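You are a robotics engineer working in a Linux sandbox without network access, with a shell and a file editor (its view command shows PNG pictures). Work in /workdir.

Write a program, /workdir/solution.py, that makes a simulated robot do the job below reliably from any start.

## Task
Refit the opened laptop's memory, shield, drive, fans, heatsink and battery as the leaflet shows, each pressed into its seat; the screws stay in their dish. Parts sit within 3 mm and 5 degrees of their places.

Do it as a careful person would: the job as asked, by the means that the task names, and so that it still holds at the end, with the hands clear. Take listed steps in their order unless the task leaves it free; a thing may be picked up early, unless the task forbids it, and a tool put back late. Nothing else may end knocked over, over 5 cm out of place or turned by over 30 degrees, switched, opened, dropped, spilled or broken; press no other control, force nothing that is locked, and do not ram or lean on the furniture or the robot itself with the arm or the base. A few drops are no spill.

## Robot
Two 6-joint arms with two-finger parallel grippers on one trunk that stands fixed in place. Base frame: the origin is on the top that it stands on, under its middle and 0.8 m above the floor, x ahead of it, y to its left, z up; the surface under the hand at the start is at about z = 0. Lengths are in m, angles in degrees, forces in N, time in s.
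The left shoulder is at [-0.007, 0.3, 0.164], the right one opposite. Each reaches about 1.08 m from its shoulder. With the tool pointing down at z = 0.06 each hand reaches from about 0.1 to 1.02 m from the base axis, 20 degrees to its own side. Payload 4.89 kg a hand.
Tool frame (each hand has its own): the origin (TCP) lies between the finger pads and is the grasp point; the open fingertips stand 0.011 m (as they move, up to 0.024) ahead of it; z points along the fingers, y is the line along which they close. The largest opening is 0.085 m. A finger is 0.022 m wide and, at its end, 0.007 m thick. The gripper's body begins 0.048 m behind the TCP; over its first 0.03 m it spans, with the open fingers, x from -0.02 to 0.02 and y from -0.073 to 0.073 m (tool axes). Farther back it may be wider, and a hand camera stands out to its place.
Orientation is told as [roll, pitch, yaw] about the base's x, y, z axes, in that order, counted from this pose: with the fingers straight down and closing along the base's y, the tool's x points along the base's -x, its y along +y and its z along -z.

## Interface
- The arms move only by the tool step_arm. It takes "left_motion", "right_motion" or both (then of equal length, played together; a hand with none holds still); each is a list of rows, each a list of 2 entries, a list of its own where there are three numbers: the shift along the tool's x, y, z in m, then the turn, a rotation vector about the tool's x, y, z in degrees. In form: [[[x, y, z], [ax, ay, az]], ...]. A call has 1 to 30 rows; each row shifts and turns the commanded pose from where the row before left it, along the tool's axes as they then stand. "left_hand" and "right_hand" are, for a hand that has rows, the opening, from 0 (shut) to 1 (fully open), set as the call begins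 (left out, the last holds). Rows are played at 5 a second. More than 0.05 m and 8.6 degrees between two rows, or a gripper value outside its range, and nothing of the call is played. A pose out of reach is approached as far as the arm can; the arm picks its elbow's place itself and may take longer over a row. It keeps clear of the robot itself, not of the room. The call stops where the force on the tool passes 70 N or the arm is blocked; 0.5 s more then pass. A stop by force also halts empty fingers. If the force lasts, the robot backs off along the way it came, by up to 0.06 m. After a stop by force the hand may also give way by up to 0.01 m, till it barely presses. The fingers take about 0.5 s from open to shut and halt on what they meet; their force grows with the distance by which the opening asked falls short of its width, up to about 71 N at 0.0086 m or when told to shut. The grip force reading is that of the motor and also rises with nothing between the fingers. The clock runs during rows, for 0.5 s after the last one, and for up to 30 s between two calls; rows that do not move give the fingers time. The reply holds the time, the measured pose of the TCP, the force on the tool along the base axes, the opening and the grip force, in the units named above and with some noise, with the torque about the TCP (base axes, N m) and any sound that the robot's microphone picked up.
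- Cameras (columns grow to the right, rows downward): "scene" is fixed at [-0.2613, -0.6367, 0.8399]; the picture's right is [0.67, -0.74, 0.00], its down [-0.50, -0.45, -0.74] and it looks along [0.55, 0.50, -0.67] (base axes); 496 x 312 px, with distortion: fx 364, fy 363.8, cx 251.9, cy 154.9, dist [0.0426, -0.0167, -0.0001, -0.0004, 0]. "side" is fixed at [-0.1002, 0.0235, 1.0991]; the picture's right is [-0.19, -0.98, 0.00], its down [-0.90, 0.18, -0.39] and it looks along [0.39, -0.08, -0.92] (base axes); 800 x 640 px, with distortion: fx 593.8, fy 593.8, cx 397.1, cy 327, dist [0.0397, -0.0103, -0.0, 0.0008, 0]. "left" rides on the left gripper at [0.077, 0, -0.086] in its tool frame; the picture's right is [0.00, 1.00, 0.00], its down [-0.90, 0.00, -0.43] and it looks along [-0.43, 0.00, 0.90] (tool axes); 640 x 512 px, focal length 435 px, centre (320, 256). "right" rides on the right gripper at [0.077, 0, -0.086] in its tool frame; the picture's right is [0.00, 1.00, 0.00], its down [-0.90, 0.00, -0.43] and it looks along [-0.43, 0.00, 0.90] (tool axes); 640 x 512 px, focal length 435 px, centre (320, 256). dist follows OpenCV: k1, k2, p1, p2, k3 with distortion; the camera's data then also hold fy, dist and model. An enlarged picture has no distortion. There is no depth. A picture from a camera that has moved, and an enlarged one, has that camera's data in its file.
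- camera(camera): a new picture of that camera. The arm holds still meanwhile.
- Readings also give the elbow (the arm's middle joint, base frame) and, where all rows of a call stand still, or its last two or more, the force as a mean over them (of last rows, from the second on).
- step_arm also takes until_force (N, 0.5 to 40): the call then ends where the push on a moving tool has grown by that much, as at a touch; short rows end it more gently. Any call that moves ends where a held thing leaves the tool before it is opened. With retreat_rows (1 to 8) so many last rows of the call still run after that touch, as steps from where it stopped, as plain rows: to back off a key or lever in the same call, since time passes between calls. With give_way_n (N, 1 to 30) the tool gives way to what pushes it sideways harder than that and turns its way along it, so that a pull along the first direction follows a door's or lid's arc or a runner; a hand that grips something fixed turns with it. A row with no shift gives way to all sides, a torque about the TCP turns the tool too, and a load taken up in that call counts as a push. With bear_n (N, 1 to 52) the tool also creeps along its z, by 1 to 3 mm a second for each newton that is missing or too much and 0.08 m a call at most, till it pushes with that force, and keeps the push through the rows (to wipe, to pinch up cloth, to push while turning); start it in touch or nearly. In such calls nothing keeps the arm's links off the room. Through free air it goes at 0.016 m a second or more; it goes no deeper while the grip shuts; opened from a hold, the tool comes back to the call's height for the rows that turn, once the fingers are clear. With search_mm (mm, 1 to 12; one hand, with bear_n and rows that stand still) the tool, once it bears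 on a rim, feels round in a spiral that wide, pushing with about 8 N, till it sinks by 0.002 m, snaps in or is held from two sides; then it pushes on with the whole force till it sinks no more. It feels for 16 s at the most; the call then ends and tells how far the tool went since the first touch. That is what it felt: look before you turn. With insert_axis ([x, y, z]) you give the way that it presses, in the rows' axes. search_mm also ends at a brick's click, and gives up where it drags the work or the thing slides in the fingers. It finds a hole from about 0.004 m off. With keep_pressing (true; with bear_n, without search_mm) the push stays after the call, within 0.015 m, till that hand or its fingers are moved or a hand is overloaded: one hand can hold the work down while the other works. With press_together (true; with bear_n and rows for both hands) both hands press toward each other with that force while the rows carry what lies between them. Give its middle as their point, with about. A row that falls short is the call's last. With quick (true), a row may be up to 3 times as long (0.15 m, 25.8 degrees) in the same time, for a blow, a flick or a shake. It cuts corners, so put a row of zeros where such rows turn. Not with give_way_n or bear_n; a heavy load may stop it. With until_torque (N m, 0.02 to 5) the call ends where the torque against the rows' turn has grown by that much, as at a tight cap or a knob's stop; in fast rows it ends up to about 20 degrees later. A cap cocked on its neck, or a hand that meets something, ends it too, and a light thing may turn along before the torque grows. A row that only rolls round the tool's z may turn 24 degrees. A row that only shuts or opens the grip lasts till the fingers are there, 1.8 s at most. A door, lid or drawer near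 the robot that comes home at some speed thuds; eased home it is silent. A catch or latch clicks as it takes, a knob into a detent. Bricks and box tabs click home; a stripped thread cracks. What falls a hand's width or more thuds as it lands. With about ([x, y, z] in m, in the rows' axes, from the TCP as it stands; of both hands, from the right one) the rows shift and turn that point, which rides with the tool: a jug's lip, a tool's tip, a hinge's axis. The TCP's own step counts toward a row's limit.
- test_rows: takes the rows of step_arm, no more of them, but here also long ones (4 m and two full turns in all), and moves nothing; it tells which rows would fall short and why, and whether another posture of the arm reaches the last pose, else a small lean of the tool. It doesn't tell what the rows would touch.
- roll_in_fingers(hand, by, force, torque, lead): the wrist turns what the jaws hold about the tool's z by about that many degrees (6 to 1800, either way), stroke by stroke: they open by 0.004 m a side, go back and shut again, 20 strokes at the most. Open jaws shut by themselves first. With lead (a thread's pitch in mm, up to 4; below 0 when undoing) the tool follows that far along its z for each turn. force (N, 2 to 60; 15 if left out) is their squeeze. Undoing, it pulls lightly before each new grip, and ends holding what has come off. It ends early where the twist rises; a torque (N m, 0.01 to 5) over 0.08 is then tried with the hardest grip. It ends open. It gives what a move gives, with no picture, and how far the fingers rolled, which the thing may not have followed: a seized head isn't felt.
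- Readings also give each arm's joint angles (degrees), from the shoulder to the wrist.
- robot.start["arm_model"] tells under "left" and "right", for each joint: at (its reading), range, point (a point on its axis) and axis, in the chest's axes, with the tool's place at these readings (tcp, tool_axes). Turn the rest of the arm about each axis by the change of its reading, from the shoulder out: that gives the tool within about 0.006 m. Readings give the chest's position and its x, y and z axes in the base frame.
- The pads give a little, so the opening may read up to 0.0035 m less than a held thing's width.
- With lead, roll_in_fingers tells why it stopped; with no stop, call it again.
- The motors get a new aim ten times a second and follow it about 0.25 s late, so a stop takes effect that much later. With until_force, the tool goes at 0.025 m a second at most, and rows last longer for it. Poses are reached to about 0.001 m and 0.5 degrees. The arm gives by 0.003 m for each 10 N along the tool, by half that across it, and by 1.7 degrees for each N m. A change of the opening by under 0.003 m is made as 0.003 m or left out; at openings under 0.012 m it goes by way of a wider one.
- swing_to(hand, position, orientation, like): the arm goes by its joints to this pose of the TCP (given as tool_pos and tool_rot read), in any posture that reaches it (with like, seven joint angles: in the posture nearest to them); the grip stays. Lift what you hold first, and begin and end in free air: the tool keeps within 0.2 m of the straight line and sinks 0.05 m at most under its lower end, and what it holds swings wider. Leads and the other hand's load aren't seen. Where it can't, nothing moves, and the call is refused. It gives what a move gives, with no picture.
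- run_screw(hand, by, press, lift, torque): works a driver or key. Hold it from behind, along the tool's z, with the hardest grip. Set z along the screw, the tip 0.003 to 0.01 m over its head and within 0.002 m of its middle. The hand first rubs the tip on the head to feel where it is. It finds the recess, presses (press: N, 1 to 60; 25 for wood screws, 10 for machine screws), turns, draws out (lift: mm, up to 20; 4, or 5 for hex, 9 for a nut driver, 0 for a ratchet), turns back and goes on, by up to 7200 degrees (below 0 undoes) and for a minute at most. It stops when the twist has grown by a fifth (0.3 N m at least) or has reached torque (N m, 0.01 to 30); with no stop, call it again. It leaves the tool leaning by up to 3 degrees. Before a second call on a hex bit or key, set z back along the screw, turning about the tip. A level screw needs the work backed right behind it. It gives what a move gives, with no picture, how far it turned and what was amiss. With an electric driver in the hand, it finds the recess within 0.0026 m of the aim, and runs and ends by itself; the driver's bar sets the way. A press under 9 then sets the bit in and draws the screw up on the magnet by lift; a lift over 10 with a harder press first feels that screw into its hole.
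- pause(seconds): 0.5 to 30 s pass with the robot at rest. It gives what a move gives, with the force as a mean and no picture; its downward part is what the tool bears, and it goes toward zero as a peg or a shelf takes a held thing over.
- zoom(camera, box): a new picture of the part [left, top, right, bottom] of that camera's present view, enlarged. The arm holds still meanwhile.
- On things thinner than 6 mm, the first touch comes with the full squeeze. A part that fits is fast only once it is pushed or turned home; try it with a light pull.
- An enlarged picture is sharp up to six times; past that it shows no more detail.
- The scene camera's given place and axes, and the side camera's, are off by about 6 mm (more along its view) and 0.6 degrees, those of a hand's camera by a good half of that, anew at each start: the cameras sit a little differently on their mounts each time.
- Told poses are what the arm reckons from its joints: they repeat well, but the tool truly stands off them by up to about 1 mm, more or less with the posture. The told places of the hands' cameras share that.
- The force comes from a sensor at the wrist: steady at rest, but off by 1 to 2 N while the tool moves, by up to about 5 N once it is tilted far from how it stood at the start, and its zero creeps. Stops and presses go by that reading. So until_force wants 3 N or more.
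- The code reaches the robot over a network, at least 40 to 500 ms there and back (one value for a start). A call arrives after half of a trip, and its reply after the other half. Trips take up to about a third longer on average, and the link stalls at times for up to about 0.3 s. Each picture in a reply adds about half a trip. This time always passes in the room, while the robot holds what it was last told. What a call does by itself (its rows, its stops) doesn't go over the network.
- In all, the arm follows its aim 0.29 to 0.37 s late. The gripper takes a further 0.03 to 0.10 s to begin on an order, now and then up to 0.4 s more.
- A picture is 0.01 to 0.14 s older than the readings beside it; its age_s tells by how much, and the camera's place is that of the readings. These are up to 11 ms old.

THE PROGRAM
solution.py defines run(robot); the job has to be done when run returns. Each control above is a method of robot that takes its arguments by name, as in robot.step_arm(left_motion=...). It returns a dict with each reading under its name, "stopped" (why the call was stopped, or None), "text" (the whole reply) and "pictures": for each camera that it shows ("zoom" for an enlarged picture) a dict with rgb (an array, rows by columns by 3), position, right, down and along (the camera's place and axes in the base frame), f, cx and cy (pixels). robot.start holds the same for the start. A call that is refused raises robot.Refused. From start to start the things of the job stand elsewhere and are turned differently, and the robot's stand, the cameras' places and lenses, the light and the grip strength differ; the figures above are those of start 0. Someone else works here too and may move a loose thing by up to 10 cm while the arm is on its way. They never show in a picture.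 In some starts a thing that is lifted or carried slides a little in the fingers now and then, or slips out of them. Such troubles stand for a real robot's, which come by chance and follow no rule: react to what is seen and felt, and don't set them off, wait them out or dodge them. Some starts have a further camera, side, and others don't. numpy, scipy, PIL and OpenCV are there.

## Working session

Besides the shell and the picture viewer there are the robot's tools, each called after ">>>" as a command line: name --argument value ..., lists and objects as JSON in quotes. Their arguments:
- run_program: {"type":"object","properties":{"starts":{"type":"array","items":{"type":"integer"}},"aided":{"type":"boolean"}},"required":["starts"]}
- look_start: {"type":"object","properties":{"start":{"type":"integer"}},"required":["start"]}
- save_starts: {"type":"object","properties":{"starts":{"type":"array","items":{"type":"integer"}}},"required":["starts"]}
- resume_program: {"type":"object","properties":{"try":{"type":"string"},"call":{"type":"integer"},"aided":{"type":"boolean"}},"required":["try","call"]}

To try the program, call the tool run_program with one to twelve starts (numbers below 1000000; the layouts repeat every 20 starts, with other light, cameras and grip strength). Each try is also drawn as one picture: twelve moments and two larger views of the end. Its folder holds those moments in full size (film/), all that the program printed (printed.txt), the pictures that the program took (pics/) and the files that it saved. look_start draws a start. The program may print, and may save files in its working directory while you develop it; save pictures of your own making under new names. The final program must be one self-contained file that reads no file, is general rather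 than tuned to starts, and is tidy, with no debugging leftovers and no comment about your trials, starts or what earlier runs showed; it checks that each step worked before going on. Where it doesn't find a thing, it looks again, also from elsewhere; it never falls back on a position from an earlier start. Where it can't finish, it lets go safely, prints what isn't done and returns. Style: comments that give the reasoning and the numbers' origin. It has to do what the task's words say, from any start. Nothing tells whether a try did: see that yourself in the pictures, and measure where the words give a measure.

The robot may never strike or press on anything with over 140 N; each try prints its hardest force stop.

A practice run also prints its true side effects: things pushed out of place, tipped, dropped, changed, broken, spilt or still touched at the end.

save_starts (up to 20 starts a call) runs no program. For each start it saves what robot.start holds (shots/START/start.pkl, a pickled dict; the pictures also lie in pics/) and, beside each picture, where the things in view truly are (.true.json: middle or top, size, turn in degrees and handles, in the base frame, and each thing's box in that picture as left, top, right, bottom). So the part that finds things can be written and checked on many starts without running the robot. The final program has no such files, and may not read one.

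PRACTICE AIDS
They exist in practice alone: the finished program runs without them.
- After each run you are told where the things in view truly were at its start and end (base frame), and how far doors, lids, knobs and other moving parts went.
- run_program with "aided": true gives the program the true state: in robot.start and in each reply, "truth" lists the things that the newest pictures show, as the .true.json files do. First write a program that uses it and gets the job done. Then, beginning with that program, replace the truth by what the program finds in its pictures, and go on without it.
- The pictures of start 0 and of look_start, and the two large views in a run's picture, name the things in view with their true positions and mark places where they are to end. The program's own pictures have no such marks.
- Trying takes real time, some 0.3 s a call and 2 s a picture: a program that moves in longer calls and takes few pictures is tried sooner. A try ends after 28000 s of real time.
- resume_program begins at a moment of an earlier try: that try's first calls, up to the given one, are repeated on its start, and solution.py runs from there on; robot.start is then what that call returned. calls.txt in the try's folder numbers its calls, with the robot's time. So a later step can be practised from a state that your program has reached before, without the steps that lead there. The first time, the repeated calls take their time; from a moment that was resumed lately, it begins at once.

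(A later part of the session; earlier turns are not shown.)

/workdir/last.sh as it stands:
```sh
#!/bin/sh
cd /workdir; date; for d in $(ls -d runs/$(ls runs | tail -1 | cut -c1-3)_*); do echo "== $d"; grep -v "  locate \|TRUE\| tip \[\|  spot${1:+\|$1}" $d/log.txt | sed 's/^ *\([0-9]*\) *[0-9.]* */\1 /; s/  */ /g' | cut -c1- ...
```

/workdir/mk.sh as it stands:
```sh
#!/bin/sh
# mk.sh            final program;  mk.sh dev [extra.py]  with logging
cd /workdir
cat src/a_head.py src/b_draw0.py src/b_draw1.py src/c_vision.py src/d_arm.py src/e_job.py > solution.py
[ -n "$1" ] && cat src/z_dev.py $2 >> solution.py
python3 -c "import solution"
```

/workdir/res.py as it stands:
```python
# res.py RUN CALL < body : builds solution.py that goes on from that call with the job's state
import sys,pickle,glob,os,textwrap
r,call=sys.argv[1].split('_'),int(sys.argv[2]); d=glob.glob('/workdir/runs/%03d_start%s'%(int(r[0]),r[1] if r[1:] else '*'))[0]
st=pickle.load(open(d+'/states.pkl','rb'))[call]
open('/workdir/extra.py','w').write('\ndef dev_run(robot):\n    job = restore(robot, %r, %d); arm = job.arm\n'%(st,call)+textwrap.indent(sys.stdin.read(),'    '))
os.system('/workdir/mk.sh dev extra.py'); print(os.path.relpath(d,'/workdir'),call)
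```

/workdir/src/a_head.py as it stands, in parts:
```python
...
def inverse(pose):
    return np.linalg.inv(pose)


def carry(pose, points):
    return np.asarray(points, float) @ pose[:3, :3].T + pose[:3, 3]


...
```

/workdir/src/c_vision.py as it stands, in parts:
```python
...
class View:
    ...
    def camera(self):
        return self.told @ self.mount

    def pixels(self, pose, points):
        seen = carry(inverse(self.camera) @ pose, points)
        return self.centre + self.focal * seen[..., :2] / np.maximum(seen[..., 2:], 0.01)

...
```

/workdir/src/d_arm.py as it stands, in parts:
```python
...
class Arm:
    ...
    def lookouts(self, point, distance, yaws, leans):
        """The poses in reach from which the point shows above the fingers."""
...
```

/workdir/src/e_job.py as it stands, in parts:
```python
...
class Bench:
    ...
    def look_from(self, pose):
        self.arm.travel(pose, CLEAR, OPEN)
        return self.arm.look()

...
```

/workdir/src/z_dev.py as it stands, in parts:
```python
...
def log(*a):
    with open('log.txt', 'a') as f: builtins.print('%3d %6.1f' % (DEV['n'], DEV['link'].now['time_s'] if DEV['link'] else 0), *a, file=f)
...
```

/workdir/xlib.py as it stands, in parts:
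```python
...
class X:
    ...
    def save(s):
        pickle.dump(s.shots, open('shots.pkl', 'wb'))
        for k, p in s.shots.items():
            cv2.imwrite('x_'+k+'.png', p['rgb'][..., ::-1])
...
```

```bash
cd /workdir && W=330 ./last.sh "dither\|>> p\| offset " | sed 's/heatsink left//; s/LAND //'
```

```text
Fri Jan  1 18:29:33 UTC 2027
== runs/080_start6
489 INSPECT  (0.05 -0.45 2.42 | 0.69 0.24 -0.19)
489 anew
515 RELEASED (1.14 1.65 8.92 | 0.54 -0.25 0.03)
520 INSPECT  (1.39 1.04 5.61 | -0.93 -3.80 -0.39)
529 PRESSED heatsink 165 proud 7.70 left 0.1 t:21.81['pop', 'snap'] 12:17.83 10:17.83 2:18.01 
534 INSPECT  (-0.18 -0.76 2.48 | 0.70 0.20 -0.11)
548 WEDGE (12.5, 55, 0.2) left t17.73 | 0.1,0.0 z17.6 F-0,0,9 |0-1 0.0,0.0 z17.6 F2,3,10 |0-1 0.0,-0.4 z17.6 F1,6,10 |0-1 -0.2,-1.9 z17.5 F1,5,10 | -0.2,-1.8 z17.2 F0,1,24 | -0.0,-1.7 z16.7 F-0,-1,45 | -0.1,-1.7 z17.0 F2,-1,25 | -0.2,-1.7 z17.2 F1,0,11 | -1.3,-0.9 z17.5 F-0,-0,0
553 INSPECT  (-0.12 -0.71 2.53 | 0.69 0.40 -0.13)
562 PRESSED heatsink 165 proud 3.62 left -0.2 t:17.99 12:17.65 10:17.65 2:17.99 
567 INSPECT  (-0.00 -0.64 2.47 | 0.63 0.66 -0.15)
567 anew
614 RELEASED (-0.36 1.37 7.44 | 0.03 0.03 0.21)
619 INSPECT  (0.28 1.29 5.68 | -1.01 -3.46 -0.14)
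627 PRESSED heatsink 165 proud 7.39 left 0.4 t:21.83['pop', 'snap', 'pop', 'snap'] 12:18.09 10:18.01 2:18.17['pop'] 
632 INSPECT  (-0.04 -0.72 2.37 | 0.68 0.05 -0.14)
646 WEDGE (12.5, 55, 0.2) left t18.03 | 0.1,-0.1 z17.6 F-0,0,11 |0-1 0.1,-0.2 z17.6 F-1,3,10 |0-1 0.5,-0.6 z17.6 F-1,5,10 |0-1 0.4,-1.8 z17.6 F1,4,8 | 0.4,-1.8 z17.4 F-0,2,26 | 0.1,-2.1 z16.7 F0,2,44 | 0.0,-2.0 z16.9 F0,-1,26 | 0.2,-1.7 z17.4 F2,0,12 | -0.9,-0.9 z17.9 F0,-0,1
651 INSPECT  (-0.29 -0.71 2.30 | 0.64 0.17 -0.18)
659 PRESSED heatsink 165 proud 3.80 left -0.1 t:18.01 12:17.69 10:17.69 2:17.91 
664 INSPECT  (-0.17 -0.72 2.20 | 0.62 0.19 -0.20)
664 anew
690 RELEASED (-0.55 1.35 7.54 | -0.02 0.48 -0.10)
695 INSPECT  (0.10 1.22 5.50 | -1.01 -3.50 -0.44)
703 PRESSED heatsink 165 proud 7.34 left 0.3 t:21.83['snap'] 12:17.41['pop'] 10:17.41 2:17.69 
708 INSPECT  (-0.00 -0.65 2.01 | 0.49 0.37 -0.46)
722 WEDGE (12.5, 55, 0.2) left t17.73 | 0.1,0.0 z17.6 F-0,-0,11 |0-1 0.1,0.0 z17.6 F-0,2,10 |0-1 0.3,-0.5 z17.6 F-1,5,10 |0-1 0.4,-1.8 z17.4 F-1,6,11 | 0.3,-1.7 z17.0 F0,2,26 | 0.2,-1.6 z16.9 F0,0,45 | 0.2,-1.5 z17.1 F0,-0,25 | 0.2,-1.3 z17.2 F2,0,9 | -0.2,-0.6 z17.5 F0,2,4
727 INSPECT  (-0.10 -0.72 2.23 | 0.60 0.23 -0.39)
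737 PRESSED heatsink 165 proud 3.71 left 0.2 t:17.99 12:17.73 10:17.71 2:17.99 
742 INSPECT  (-0.04 -0.65 2.24 | 0.55 0.43 -0.43)
742 anew
766 RELEASED (0.43 1.29 6.45 | -0.23 0.33 -0.07)
771 INSPECT  (0.97 0.77 5.53 | -0.95 -3.81 -0.33)
781 PRESSED heatsink 165 proud 7.61 left -0.2 t:21.59['snap'] 12:17.77['pop'] 10:17.77 2:17.79 
786 INSPECT  (0.02 -0.68 2.07 | 0.51 0.10 -0.62)
800 WEDGE (12.5, 55, 0.2) left t17.63 | -0.0,-0.1 z17.5 F2,-1,10 |0-1 -0.1,-0.1 z17.5 F2,2,10 |0-1 -0.1,-0.5 z17.5 F1,5,11 |0-1 0.0,-2.2 z17.5 F1,5,11 | 0.0,-2.1 z17.3 F-0,2,24 | -0.1,-2.1 z16.8 F0,-1,44 | -0.2,-2.1 z17.0 F0,-2,24 | -0.2,-2.2 z17.4 F2,-1,10 | -0.6,-0.7 z17.7 F0,0,2
805 INSPECT  (0.20 -0.67 2.14 | 0.54 0.35 -0.62)
814 PRESSED heatsink 165 proud 3.53 left 0.2 t:17.79 12:17.61 10:17.61 2:17.79 
819 INSPECT  (0.21 -0.75 2.21 | 0.58 0.33 -0.62)
```

```bash
cd /workdir && python3 res.py 64_6 485 <<'EOF'
from PIL import Image
P = carry(job.laptop, (0.012, 0.175, 0.015)); out = []
for yaw, lean, d in ((0, 14, 0.14), (0, -25, 0.14), (90, -20, 0.14), (-90, -15, 0.14)):
    poses = arm.lookouts(P, d, [yaw], [lean, lean + 8, lean + 16])
    if not poses: log('no pose', yaw); continue
    v = job.look_from(poses[0]); u, w = v.pixels(np.eye(4), P[None])[0]
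    pic = job.link.call('zoom', camera='left', box=[int(u - 70), int(w - 56), int(u + 70), int(w + 56)])['pictures']['zoom']
    out.append(cv2.resize(pic['rgb'], (640, 512))); log('eye', carry(inverse(job.laptop), v.camera[:3, 3]) * 1000)
while len(out) < 4: out.append(out[0] * 0)
im = np.vstack([np.hstack(out[:2]), np.hstack(out[2:])])
Image.fromarray(np.uint8(255 * (im / 255.) ** 0.65)).save('corner.png')
EOF
```

```text
runs/064_start6 485
```

>>> resume_program --try "runs/064_start6" --call 485

```text
start 6: the program ran to its end; ended at 1026 s after 20 calls; force stops 0; side effects: none; picture: runs/081_start6/film.png
truly, at the start (base frame, m): memory module middle [0.235, 0.12, 0.016], turned -90.0 degrees; memory shield middle [0.17, 0.12, 0.013], turned -90.0 degrees; teal ssd middle [0.203, 0.025, 0.016], turned 0.0 degrees; brown cooling fan middle [0.191, 0.317, 0.018], turned -90.0 degrees; black cooling fan middle [0.195, 0.227, 0.018], turned -90.0 degrees; heatsink middle [0.342, 0.181, 0.016], turned -90.0 degrees; laptop battery middle [0.548, -0.434, 0.003], turned 95.0 degrees; red antenna lead middle [0.362, -0.503, 0.045], turned to 150.0 degrees (shut 0.0, open 150.0); keyboard ribbon cable middle [0.338, -0.314, 0.009], turned to -0.0 degrees (shut 0.0, open 50.0); sensor ribbon cable middle [0.327, -0.35, 0.01], turned to -0.0 degrees (shut 0.0, open 50.0); usb board ribbon cable middle [0.331, -0.38, 0.009], turned to -0.0 degrees (shut 0.0, open 50.0); backlight ribbon cable middle [0.326, -0.339, 0.01], turned to -0.0 degrees (shut 0.0, open 50.0); keyboard connector latch middle [0.314, -0.314, 0.012], turned to -0.0 degrees (shut 0.0, open 90.0); touchpad ribbon cable middle [0.338, -0.276, 0.009], turned to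 -0.0 degrees (shut 0.0, open 50.0); bit magnetiser middle [0.435, -0.021, 0.01], turned -90.0 degrees; laptop lid middle [0.299, -0.3, 0.003], turned to -0.0 degrees (shut 0.0, open 135.0)
truly, at the end (base frame, m): memory shield middle [0.224, -0.269, 0.012], turned -90.0 degrees; teal ssd middle [0.189, -0.303, 0.012], turned -90.0 degrees; brown cooling fan middle [0.271, -0.182, 0.011], turned -90.0 degrees; black cooling fan middle [0.274, -0.408, 0.011], turned -90.0 degrees; heatsink middle [0.262, -0.3, 0.014], turned -90.0 degrees; laptop battery middle [0.548, -0.434, 0.003], turned 95.0 degrees; left fan wheel middle [0.283, -0.18, 0.011], turned to -0.1 degrees (shut 0.0, open 360.0); audio board connector latch middle [0.314, -0.218, 0.012], turned to -0.0 degrees (shut 0.0, open 90.0); audio board ribbon cable middle [0.325, -0.217, 0.01], turned to -0.0 degrees (shut 0.0, open 50.0); white antenna lead middle [0.271, -0.104, 0.005], turned to 0.0 degrees (shut 0.0, open 150.0); red screwdriver middle [0.33, -0.062, 0.007], turned 98.0 degrees; laptop power button middle [0.202, -0.12, 0.012], slid to -0.0 (shut 0.0, open 0.001); touchpad connector latch middle [0.314, -0.276, 0.012], turned to -0.0 degrees (shut 0.0, open 90.0); touchpad ribbon cable middle [0.338, -0.276, 0.009], turned to 0.0 degrees (shut 0.0, open 50.0); opened laptop middle [0.298, -0.3, 0.012], turned -90.0 degrees; laptop lid middle [0.299, -0.3, 0.003], turned to -0.0 degrees (shut 0.0, open 135.0)
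truly, parts that move: red antenna lead turns from 0 (shut) to 150 (open) degrees: 150 at the start, 150 to 150 on the way, 150 at the end; keyboard ribbon cable turns from 0 (shut) to 50 (open) degrees: -0 at the start, -0 to -0 on the way, -0 at the end; sensor ribbon cable turns from 0 (shut) to 50 (open) degrees: -0 at the start, -0 to -0 on the way, -0 at the end; usb board ribbon cable turns from 0 (shut) to 50 (open) degrees: -0 at the start, -0 to -0 on the way, -0 at the end; backlight ribbon cable turns from 0 (shut) to 50 (open) degrees: -0 at the start, -0 to -0 on the way, -0 at the end; keyboard connector latch turns from 0 (shut) to 90 (open) degrees: -0 at the start, -0 to -0 on the way, -0 at the end; touchpad ribbon cable turns from 0 (shut) to 50 (open) degrees: -0 at the start, -0 to -0 on the way, 0 at the end; laptop lid turns from 0 (shut) to 135 (open) degrees: -0 at the start, -0 to -0 on the way, -0 at the end
real 30 s; 0 troubles; ssssspspsps 5 seated
```

```bash
cd /workdir && ./last.sh; cp runs/$(ls runs | tail -1)/corner.png v/a.png
```

```text
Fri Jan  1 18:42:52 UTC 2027
== runs/081_start6
489 eye [ 11.34 173.89 160.84]
494 eye [-80.1 174.77 128.35]
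499 eye [ 12.27 93.29 135.97]
505 eye [ 10.69 245.94 142.74]
```

View /workdir/v/a.png

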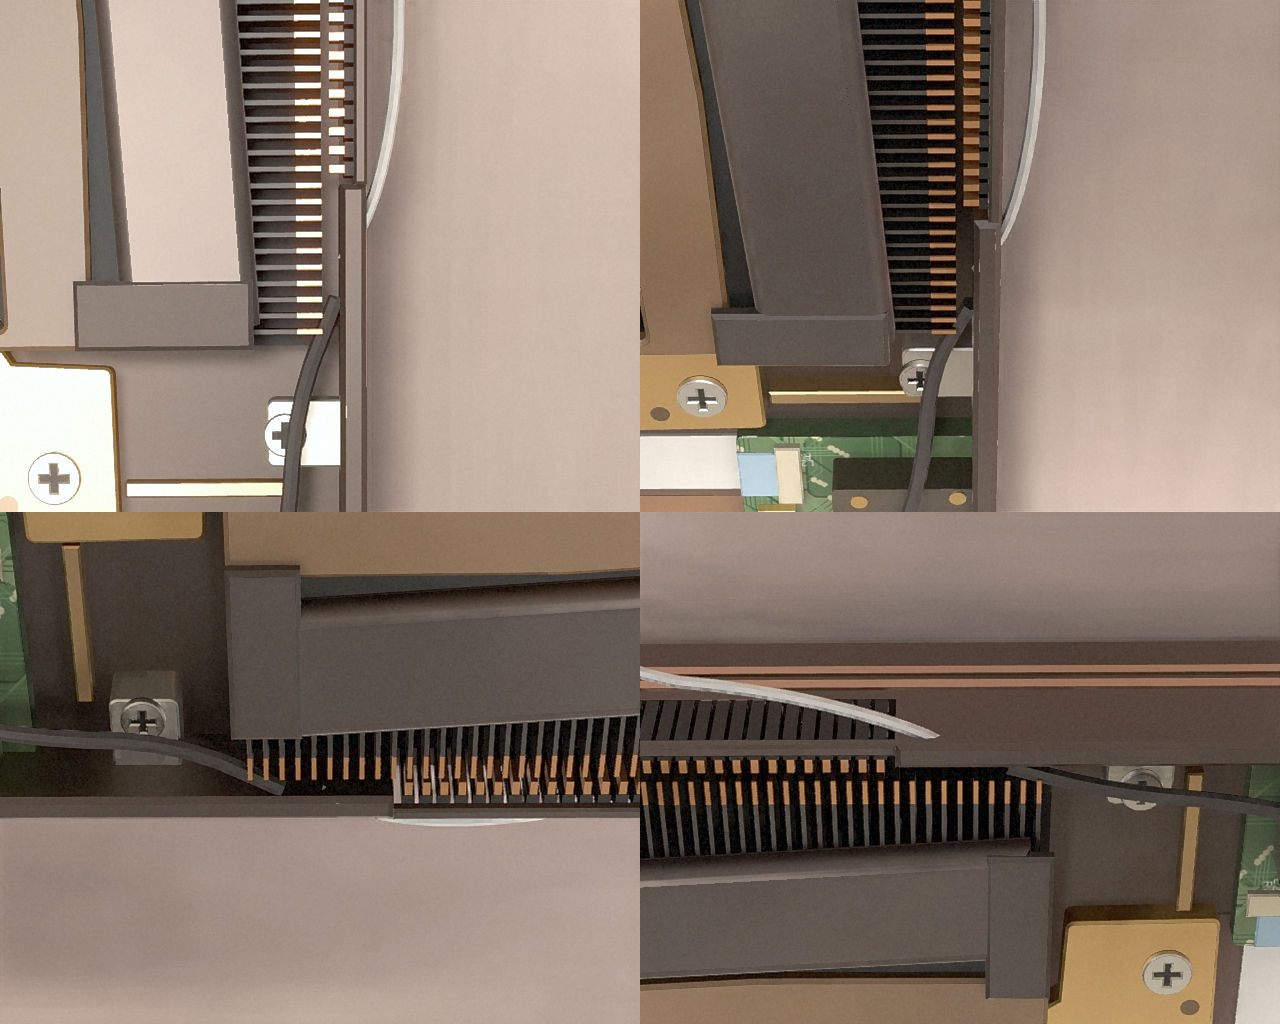

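```bash
cd /workdir && wc -l src/*.py && cat src/e_job.py
```

```text
   78 src/a_head.py
   45 src/b_draw0.py
  106 src/b_draw1.py
  174 src/c_vision.py
  230 src/d_arm.py
  484 src/e_job.py
  165 src/m0.py
  324 src/z_dev.py
 1606 total
# ---------------------------------------------------------------- the parts
# Outlines alone fit look-alikes too (a blue module, a black drive, the shield's own bed), and fit either way round.
# These tests tell them apart; each ratio lies between what the thing itself gives and what they give.

def green_board(colours):
    red, green, blue = np.median(colours(-10, -6, -25, 25), 0)
    return green > 1.1 * max(red, blue)


def teal_with_contacts(colours):
    red, green, blue = np.median(colours(-4, 4, -25, 25), 0)
    return min(green, blue) > 1.3 * red and np.median(colours(-8, 8, 38.3, 38.8)[:, 0]) > 1.5 * red


def plain_with_mark(colours):
    lid = colours(-16, -2, -30, 30).mean(1)
    mark, around = colours(3, 7, -8.5, -5.5), colours(-1, 11, -13, -1)
    return lid.std() < 0.15 * lid.mean() and np.median(mark) < 0.95 * np.median(around)


def brown_plate(colours):
    plate, hub = np.median(colours(-42, -28, -12, 12), 0), np.median(colours(-7, 7, -7, 7), 0)
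    return plate[0] / plate[2] > 1.17 * hub[0] / hub[2]  # against the grey hub, which shares the light's colour


def black_plate(colours):
    return not brown_plate(colours)


def dark_with_label(colours):
    body = [np.median(colours(-25, 25, y, y + 5)) for y in (-139, -90, 134)]  # beyond and before the label, other end
    return np.median(colours(-12, 12, -127, -97)) > 2 * max(body)


class Part:
    """Lengths are given in mm.

    seat: x, y, z and yaw of the part in the laptop, once it has snapped in. grip: x, y and yaw of the hand on it.
    width: between the pads there. squeeze: how much narrower the jaws are asked to be, at about 7 N a millimetre.
    release: the height over the seat at which the fingertips are just clear of what stands beside it.
    middle: where to push it home. ends: what has to be tucked in before. beside: the parts that it can lever out.
    carry: the height of its top on the way. slides: near its seat there is no room to grip it again.
    """

    def __init__(self, name, drawing, test, seat, grip, width, release, middle=(0, 0, 0), ends=(), beside=(),
                 squeeze=2.8, carry=52, slides=False, aim=(0, 0)):
        self.name, self.drawing, self.test, self.beside, self.slides = name, drawing, test, beside, slides
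        self.seat = level(np.multiply(seat[:3], MM), seat[3])
        self.aim = level((aim[0] * MM, aim[1] * MM, 0))
        self.grip = level((grip[0] * MM, grip[1] * MM, -OVERLAP), grip[2])
        self.width, self.squeeze, self.release, self.carry = np.multiply((width, squeeze, release, carry), MM)
        self.middle, self.ends = np.multiply(middle, MM), np.multiply(ends, MM)

    def miss(self, offset):
        """How far an offset from its seat puts its worst corner aside."""
        return np.linalg.norm((carry(offset, self.drawing.outline) - self.drawing.outline)[:, :2], axis=1).max()

    def hold(self, turn, lean):
        """The hand's pose in the part's frame, turned half round or not, and leaning about the closing line."""
        # A leaning finger reaches down with one corner; the strip of pad that meets the part is centred on the grip.
        strip = np.sign(lean) * min(FINGER, OVERLAP / np.tan(np.radians(abs(lean) or 1))) / 2
        return self.grip @ level((0, 0, 0), turn) @ frame((strip, 0, 0)) @ on_tips(lean, self.width)

    def looks_right(self, view, pose):
        return self.test is None or self.test(lambda *patch: view.colours(pose, *patch))


def on_tips(lean, width):
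    """The pose of a leaning hand whose fingertips' lowest edge is at the origin."""
    return frame(turn=(0, lean, 0)) @ frame((-np.sign(lean) * FINGER / 2, 0, tip_ahead(width)))


OVERLAP = 0.0043  # of the fingertips below a part's top: under 3 mm they slide off, and its rest is 5 mm down

FANS = [Part('brown fan', BROWN_FAN, brown_plate, (-16.2, 119.2, 14, 0.9), (-6.2, -2.7, 1.2), 69.3, 1, (-28, 0, 0)),
        Part('black fan', BLACK_FAN, black_plate, (-17.6, -115.5, 14, 0.1), (-6.2, 2.3, -1.5), 70.8, 1, (-28, 0, 0))]

# In the leaflet's order. Seats: screw holes over their bosses, the rest as the leaflet's view from above has them.
PARTS = [
    Part('memory', MEMORY, green_board, (-72.9, 29.9, 12.1, 0.2), (0, 0, 0), 67.2, 4, (2, 0, 0.9), slides=True),
    Part('drive', DRIVE, teal_with_contacts, (-111.1, -4.3, 12.8, 0.2), (0, 0, 0), 80, 5.5, (3, 0, 0), slides=True),
    Part('shield', SHIELD, plain_with_mark, (-74.9, 29.9, 14.4, 0), (0, 0, 0), 74, 2, slides=True),
    *FANS,
    # The heatsink's fins go between the fans and the side walls with only 0.3 mm to spare.
    Part('heatsink', HEATSINK, None, (-37.9, -1.4, 14.1, 0.3), (-44.1, -86, 90.6), 16, 2.1, (12.5, 5, 0.2),
         ends=[(18, 165, 0.3), (18, -161, 0.3)], beside=FANS, squeeze=6),
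    # The battery passes over an antenna lead that stands 50 mm high.
    Part('battery', BATTERY, dark_with_label, (72.8, -3.1, 14.7, 0), (0, 0, -90), 62, 6, squeeze=5, carry=68, slides=True),
]


# ---------------------------------------------------------------- finding things

LIKELY = 0.45  # share of fitting edges worth a closer look: clutter gives about 0.4, the thing itself 0.55 to 1


class Bench:
    """What is known of the laptop and the parts, and the means to look for them."""

    def __init__(self, robot):
        self.link = Link(robot)
        self.arms = [Arm(self.link, 'left'), Arm(self.link, 'right')]
        self.laptop = None
        self.places = {}  # where each part was last seen
        self.seated = {}  # where each fitted part sits in the laptop
        self.overviews = {}  # the latest picture of each strip of the bench
        self.searched = set()  # which part was sought in which picture

    def use(self, arm):
        if arm is not self.arm:
            self.arm.park()
            self.arm = arm
            arm.unpark()

    def covers(self, laptop):
        return [(part.drawing, laptop @ pose) for part, pose in self.seated.items()]

    def look_from(self, pose):
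        self.arm.travel(pose, CLEAR, OPEN)
        return self.arm.look()

    def close_views(self, point, distance):
        """Two pictures of a point, if possible from ways 20 degrees apart, which tells its height to 0.3 mm."""
        poses = self.arm.lookouts(point, distance, (-25, 25, 0, -55, 55), (4, 12, -4, 20, -12, 28, -20, -28))
        if not poses:
            return []
        eyes = [carry(pose, CAMERA) for pose in poses]
        apart = np.minimum(np.linalg.norm(eyes - eyes[0], axis=1), distance * np.radians(20))
        return [self.look_from(poses[0]), self.look_from(poses[apart.argmax()])]

    def overview(self, arm, y, x=0.3, lean=12):
        """A picture of half a metre of the bench, if that arm can take it."""
        pose = leaning((x, y, 0.3), 0, lean)
        if arm.reaches(pose):
            self.use(arm)
            self.overviews[arm, y, x, lean] = self.look_from(pose)
            yield self.overviews[arm, y, x, lean]

    def wide_views(self, last):
        """Pictures in which to search: round where a thing was last, those at hand, then the whole bench anew."""
        at_hand = list(self.overviews.values())
        slants = (0.3, 12), (0.3, -8), (0.24, 22)  # x and lean for the bench's middle, its back and its front
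        if last is not None:
            for slant in slants:
                yield from self.overview(self.arm, last[1, 3], *slant)
        yield from reversed(at_hand)
        left, right = self.arms
        strips = [(left, -0.3), (left, 0.2), (left, 0.5), (left, 0.8), (left, -0.05), (right, -0.55), (right, -0.8)]
        for slant in slants:
            for strip in sorted(strips, key=lambda strip: strip + slant in self.overviews):
                yield from self.overview(*strip, *slant)

    def spot_laptop(self, view):
        for start in view.anywhere(LAPTOP, 0, 2):
            pose, share = fit(LAPTOP, start, [view], self.covers(start), play=(0.006, 1.5), whole=0.3)
            if share > LIKELY:
                return pose

    def spot_part(self, part, view):
        if (part, view) in self.searched:
            return None
        self.searched.add((part, view))
        starts = [start @ level((0, 0, 0), turn) for start in view.anywhere(part.drawing, 0.015, 6) for turn in (0, 180)]
        found = [fit(part.drawing, start, [view], play=(0.006, 3), whole=0.8) for start in starts]
        found = [(pose, share) for pose, share in found if share > LIKELY and part.looks_right(view, pose)]
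        return max(found, key=lambda item: item[1])[0] if found else None

    def find_laptop(self):
        last = self.laptop
        if last is None or not self.calibrate(last):
            guesses = (self.spot_laptop(view) for view in self.wide_views(last))
            if not any(self.calibrate(guess) for guess in guesses if guess is not None):
                raise Trouble('the laptop is nowhere to be seen')

    def calibrate(self, guess):
        """Measures the laptop and how the camera sits on the hand: it lies flat, in one place, in every view."""
        arm, sightings = self.arm, []
        poses = [pose for yaw in (-70, 0, 70, -35, 35) for pose in
                 arm.lookouts(carry(guess, (-0.02, 0, 0.01)), 0.25, [yaw], (12, 20, 28, 4, -4, -12, -20))[:1]]
        for view in map(self.look_from, poses[:3]):
            seen, share = locate(LAPTOP, guess, [view], 0.02, 4, self.covers(guess), play=(0.005, 1))
            if share > LIKELY:
                sightings.append((view.told, inverse(view.camera) @ seen))
        if len(sightings) < 3:
            return False
        corners = np.array([(x, y, 0.01) for x in (-0.08, 0.06) for y in (-0.1, 0.1)])

        def posed(x):
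            return frame(x[:3] * MM, x[3:6]), level(guess[:3, 3] * [1, 1, 0] + x[6:9] * MM, yaw_of(guess) + x[9])

        def gaps(x):
            mount, laptop = posed(x)
            return np.ravel([carry(told @ mount @ seen, corners) - carry(laptop, corners) for told, seen in sightings])

        # The mount is good to about 4 mm and 0.4 degrees, a sighting to 0.4 mm, the bench's height to 0.2 mm.
        x = least_squares(lambda x: np.r_[gaps(x) / (0.4 * MM), x[:3] / 4, x[3:6] / 0.4, x[8] / 0.2], np.zeros(10)).x
        if abs(gaps(x)).max() > 0.002:  # it was moved between the pictures
            return False
        arm.mount[:], self.laptop = posed(x)
        arm.calibrated = True
        return True

    def sight_laptop(self, views, covers):
        pose, share = locate(LAPTOP, self.laptop, views, 0.006, 2, self.covers(self.laptop) + covers,
                             play=(0.0007, 0.15), whole=0.08)
        if share < LIKELY:
            self.arm.calibrated = False  # so that it is looked for afresh
            raise Trouble('the laptop is not where it was')
        self.laptop = pose

    def plan(self, hold, poses, width):
        """The arm, and its hold(turn, lean), that reach a part at all these poses with the least lean; or no hold."""
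        options = []
        for arm, turn in itertools.product(self.arms, (0, 180)):
            for lean in sorted(range(-32, 33, 2), key=abs):
                hands = [flat(pose) @ hold(turn, lean) for pose in poses]
                if all(arm.reaches(raised(hand, height), width) for hand in hands for height in (0, 0.035, 0.07)):
                    # With the camera on the robot's side of the hand it stays clear of the leaflet.
                    behind = sum(max(0, abs(yaw_of(hand)) - 100) for hand in hands)
                    cost = abs(lean) + 6 * (arm is not self.arm) + 0.2 * behind + 5 * (turn != 0)
                    options.append((cost, arm, hold(turn, lean)))
                    break
        return min(options, key=lambda option: option[0])[1:] if options else (self.arm, None)

    def plan_carry(self, part, pose):
        return self.plan(part.hold, [pose, self.laptop @ part.seat], part.width + 0.005)

    def employ(self, arm):
        self.use(arm)
        if not arm.calibrated:
            self.find_laptop()

    def confirm(self, part, guess):
        """Close pictures of the place, and the part's pose in them, or None."""
        self.employ(self.plan_carry(part, guess)[0])
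        views = self.close_views(guess[:3, 3], max(0.19, 1.6 * part.drawing.size))
        if views:
            pose, share = locate(part.drawing, guess, views, 0.015, 8, play=(0.006, 3))
            if share > LIKELY and any(part.looks_right(view, pose) for view in views):
                return views, pose
        return views, None

    def find(self, part):
        """Two close pictures of the part; its pose is then in places."""
        last = self.places.get(part)
        for guess in itertools.chain([last], (self.spot_part(part, view) for view in self.wide_views(last))):
            for _ in range(2):
                if guess is None:
                    break
                views, pose = self.confirm(part, guess)
                if pose is not None:
                    self.places[part] = pose
                    return views
                guess = self.spot_part(part, views[0]) if views else None  # it may lie just beside
        raise Trouble(f'the {part.name} is nowhere to be seen')


# ---------------------------------------------------------------- the job

class Job(Bench):
    def __init__(self, robot):
        super().__init__(robot)
        self.taken = None  # the poses of the hand and of the part where it took what it now holds
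        self.hushed = 0  # how many sounds had been heard when all parts in the laptop were last known to be fast

    def offset(self, part, pose):
        return inverse(self.laptop @ part.seat) @ pose

    def inspect(self, part):
        """Finds the part; gives two pictures of it, and its offset from its seat."""
        views = self.find(part)
        pose = self.places[part]
        if np.linalg.norm(self.offset(part, pose)[:3, 3]) < 0.03:
            self.sight_laptop(views, [(part.drawing, pose)])
        return views, self.offset(part, pose)

    def feel(self, part):
        if abs(self.arm.width - part.width) > 0.003 or self.arm.read('grasp_force') < 3:
            raise Trouble(f'the {part.name} is not between the fingers')

    def grasp(self, part, hold, views):
        """Shuts the fingers on the part; gives its pose in the hand's frame."""
        arm = self.arm
        arm.travel(raised(self.places[part] @ hold, 0.024), CLEAR, min(part.width + 0.009, OPEN))
        close = arm.look()
        if fit(part.drawing, self.places[part], [close])[1] < LIKELY:
            raise Trouble(f'the {part.name} is not where it was')
        pose = self.places[part] = locate(part.drawing, self.places[part], views + [close], 0.003, 3)[0]
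        goal = (pose if tilt_of(pose) > 1.5 else flat(pose)) @ hold  # a lesser tilt may be the measurement's
        arm.move(raised(goal, 0.011), stride=0.004)
        arm.settle(raised(goal, 0.011))
        arm.lower(0.011)
        if arm.pose[2, 3] - goal[2, 3] > 0.004:
            raise Trouble(f'the fingers find no room beside the {part.name}')
        arm.fingers(part.width - part.squeeze)
        self.feel(part)
        self.taken = arm.pose, pose.copy()
        return inverse(arm.pose) @ pose

    def pick(self, part, hold, views):
        arm, held, pose = self.arm, self.grasp(part, hold, views), self.places[part]
        arm.shift(UP * 0.008, 0.002)
        self.bring(part, held, raised(pose, max(0.02, part.carry - pose[2, 3])), 0.01)
        return self.sight_held(part, held, arm.look())

    def bring(self, part, held, pose, stride):
        """Moves the held part to a pose. A jolt may be taken for its loss, so the fingers are asked before giving up."""
        for _ in range(3):
            try:
                self.arm.move(pose @ inverse(held), stride=stride)
                return
            except Slip:
                pass
            finally:
                self.places[part] = self.arm.pose @ held
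                self.feel(part)
        raise Trouble(f'the {part.name} keeps shifting in the fingers')

    def sight_held(self, part, held, view):
        self.feel(part)
        hand = self.arm.pose
        pose, share = locate(part.drawing, hand @ held, [view], 0.006, 6, play=(0.0005, 0.7), whole=0.1)
        if share < 0.35:
            raise Trouble(f'the {part.name} does not show in the hand as it was taken')
        return inverse(hand) @ pose

    def sight_both(self, part, held):
        """The part's pose in the hand, and the laptop's, from one picture, so that the arm's errors cancel."""
        view = self.arm.look()
        held = self.sight_held(part, held, view)
        self.sight_laptop([view], [(part.drawing, self.arm.pose @ held)])
        return held

    def place(self, part, held):
        arm = self.arm
        start, seat = flat(arm.pose @ held), self.laptop @ part.seat
        start[2, 3] = height = max(start[2, 3], part.carry)
        # The leaflet stands just behind the laptop: first toward the robot, and any big turn over the laptop's middle.
        stops = [frame((min(0, seat[0, 3] - start[0, 3]), 0, 0)) @ start]
        if part.drawing.size > 0.1 and abs(wrap(yaw_of(start) - yaw_of(seat))) > 15:
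            stops += [level((*self.laptop[:2, 3], height), yaw_of(pose)) for pose in (start, seat)]
        for stop in stops + [raised(seat, height - seat[2, 3])]:
            self.bring(part, held, stop, 0.02)
        held = self.sight_both(part, held)
        # The last 5 mm are straight down: from there on a long part's far end may touch.
        for height, slack, tries in (0.012, 0.002, 2), (0.005, 0.0009, 6):
            for attempt in range(tries):
                goal = raised(self.laptop @ part.seat @ part.aim, part.release + height) @ inverse(held)
                if attempt > 1:  # each approach leaves the arm up to 0.5 mm and 0.25 degrees off, anew
                    arm.move(raised(goal, 0.004) @ level((0, 0, 0), 2 * (-1) ** attempt))
                arm.descend(goal)
                held = self.sight_both(part, held)
                offset = inverse(part.aim) @ self.offset(part, arm.pose @ held)
                if part.miss(offset) < slack + 0.0001 * attempt:
                    break
        if arm.lower(offset[2, 3] - part.release):
            arm.shift(UP * MM)  # fingertips that bear on something would catch on it as they open
        self.places[part] = arm.pose @ held
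        self.let_go()

    def let_go(self):
        """Opens only a little before rising: a finger that met the rim would push the loose laptop along."""
        self.taken = None
        self.arm.fingers(self.arm.width + 0.003)
        if self.arm.pose[2, 3] < CLEAR:
            self.arm.shift(UP * 0.04)

    def recover(self, part):
        """After a trouble: what is still held goes back to where it was taken, and the hand comes up empty."""
        arm = self.arm
        if self.taken is not None and arm.read('grasp_force') > 3:
            hand, self.places[part] = self.taken
            with contextlib.suppress(Trouble):
                arm.travel(raised(hand, 0.01), hand[2, 3] + 0.04, stride=0.02)
            arm.lower(arm.tip[2], 0.002)
        self.let_go()

    def height(self):
        """Of the shut fingertips' lowest edge."""
        return self.arm.tip[2] - FINGER / 2 * abs(self.arm.pose[2, 0])

    def touch(self, part, spot):
        """Sets the shut fingertips on a spot of the part's top."""
        place = level(carry(self.places[part], spot), yaw_of(self.places[part]))
        arm, hold = self.plan(lambda turn, lean: level((0, 0, 0), turn) @ on_tips(lean, 0), [place], 0)
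        if hold is None:
            raise Trouble(f'neither hand reaches the {part.name}')
        self.use(arm)
        arm.travel(raised(place @ hold, 0.02), CLEAR, 0)
        arm.descend(raised(place @ hold, 0.005))
        if not arm.lower(0.01):
            raise Trouble(f'the {part.name} is not under the fingers')

    def slide(self, part):
        """Draws the part to its seat under the fingertips, whose rubber holds better than what it lies on."""
        self.touch(part, part.middle)
        arm = self.arm
        goal = flat(self.laptop @ part.seat) @ inverse(flat(self.places[part])) @ arm.pose
        goal[2, 3] = arm.pose[2, 3]
        arm.move(goal, stride=0.003, **arm.bearing(4))
        arm.shift(UP * 0.03, 0.005)

    def snapped(self):
        """Whether the newest part has snapped in beyond doubt: a pop does not tell which part came loose."""
        return self.link.sounds[self.hushed:] == ['snap']

    def press(self, part, spot, forces):
        """Pushes harder and harder until something snaps; gives the sounds, and how high the spot stood at first."""
        sounds, before = self.link.sounds, len(self.link.sounds)
        self.touch(part, spot)
        proud = self.height() - carry(self.laptop @ part.seat, spot)[2]
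        for force in forces:
            self.arm.push(force)
            if self.snapped() or sounds[before:][-1:] == ['snap']:
                break
        # Eased off by steps: an arm that springs back all at once drags the part out of its seat again.
        for step in [step for step in (25, 10, 2) if step < force]:
            self.arm.push(step)
        self.arm.shift(UP * 0.03, 0.005)
        return sounds[before:], proud

    def push_home(self, part):
        """Gives whether the part is fast: it was heard to snap, or it is down and takes the full push in silence."""
        for _ in range(3):
            sounds, proud = self.press(part, part.middle, (10, 25, 50))  # push fits take up to 45 N
            if self.snapped() or not sounds:
                return self.snapped() or proud < 1.15 * MM  # what has caught on an edge stands 2 mm proud
        return False

    def fasten(self, part, force):
        """Presses the part in, and again those beside it if there was a pop; gives whether all of them are fast."""
        for end in part.ends:
            self.press(part, end, [force])
        fast = self.push_home(part)
        if self.snapped():
            return True
        before = len(self.link.sounds)
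        if 'pop' in self.link.sounds[self.hushed:]:
            for other in part.beside:
                self.places[other] = self.laptop @ self.seated[other]
                fast &= self.push_home(other)
        return fast and ('pop' not in self.link.sounds[before:] or self.push_home(part))

    def refit(self, part):
        """Looks, does what the part's place calls for, and looks again, until it is fast in its seat."""
        fast, forces = False, []
        for _ in range(16):
            try:
                views, offset = self.inspect(part)
                miss = part.miss(offset)
                if fast and miss < 0.003:
                    self.seated[part], self.hushed = part.seat @ offset, len(self.link.sounds)
                    return
                fast = False
                if miss < 0.002 and forces:
                    fast = self.fasten(part, forces.pop(0))
                elif miss < 0.012 and part.slides:
                    forces = [20]
                    self.slide(part)
                else:
                    arm, hold = self.plan_carry(part, self.places[part])
                    if hold is None:
                        raise Trouble(f'neither hand reaches both the {part.name} and its seat')
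                    if arm is self.arm:
                        forces = [20, 40] if len(part.ends) else [20]
                        self.place(part, self.pick(part, hold, views))
            except Trouble as trouble:
                print(f'{part.name}: {trouble}')
                self.recover(part)
        raise Trouble(f'the {part.name} is not seated')

    def begin(self):
        for arm in self.arms:
            arm.draw_back()
        self.arms[1].park()
        self.find_laptop()


def run(robot):
    job = Job(robot)
    job.begin()
    for part in PARTS:
        job.refit(part)
```

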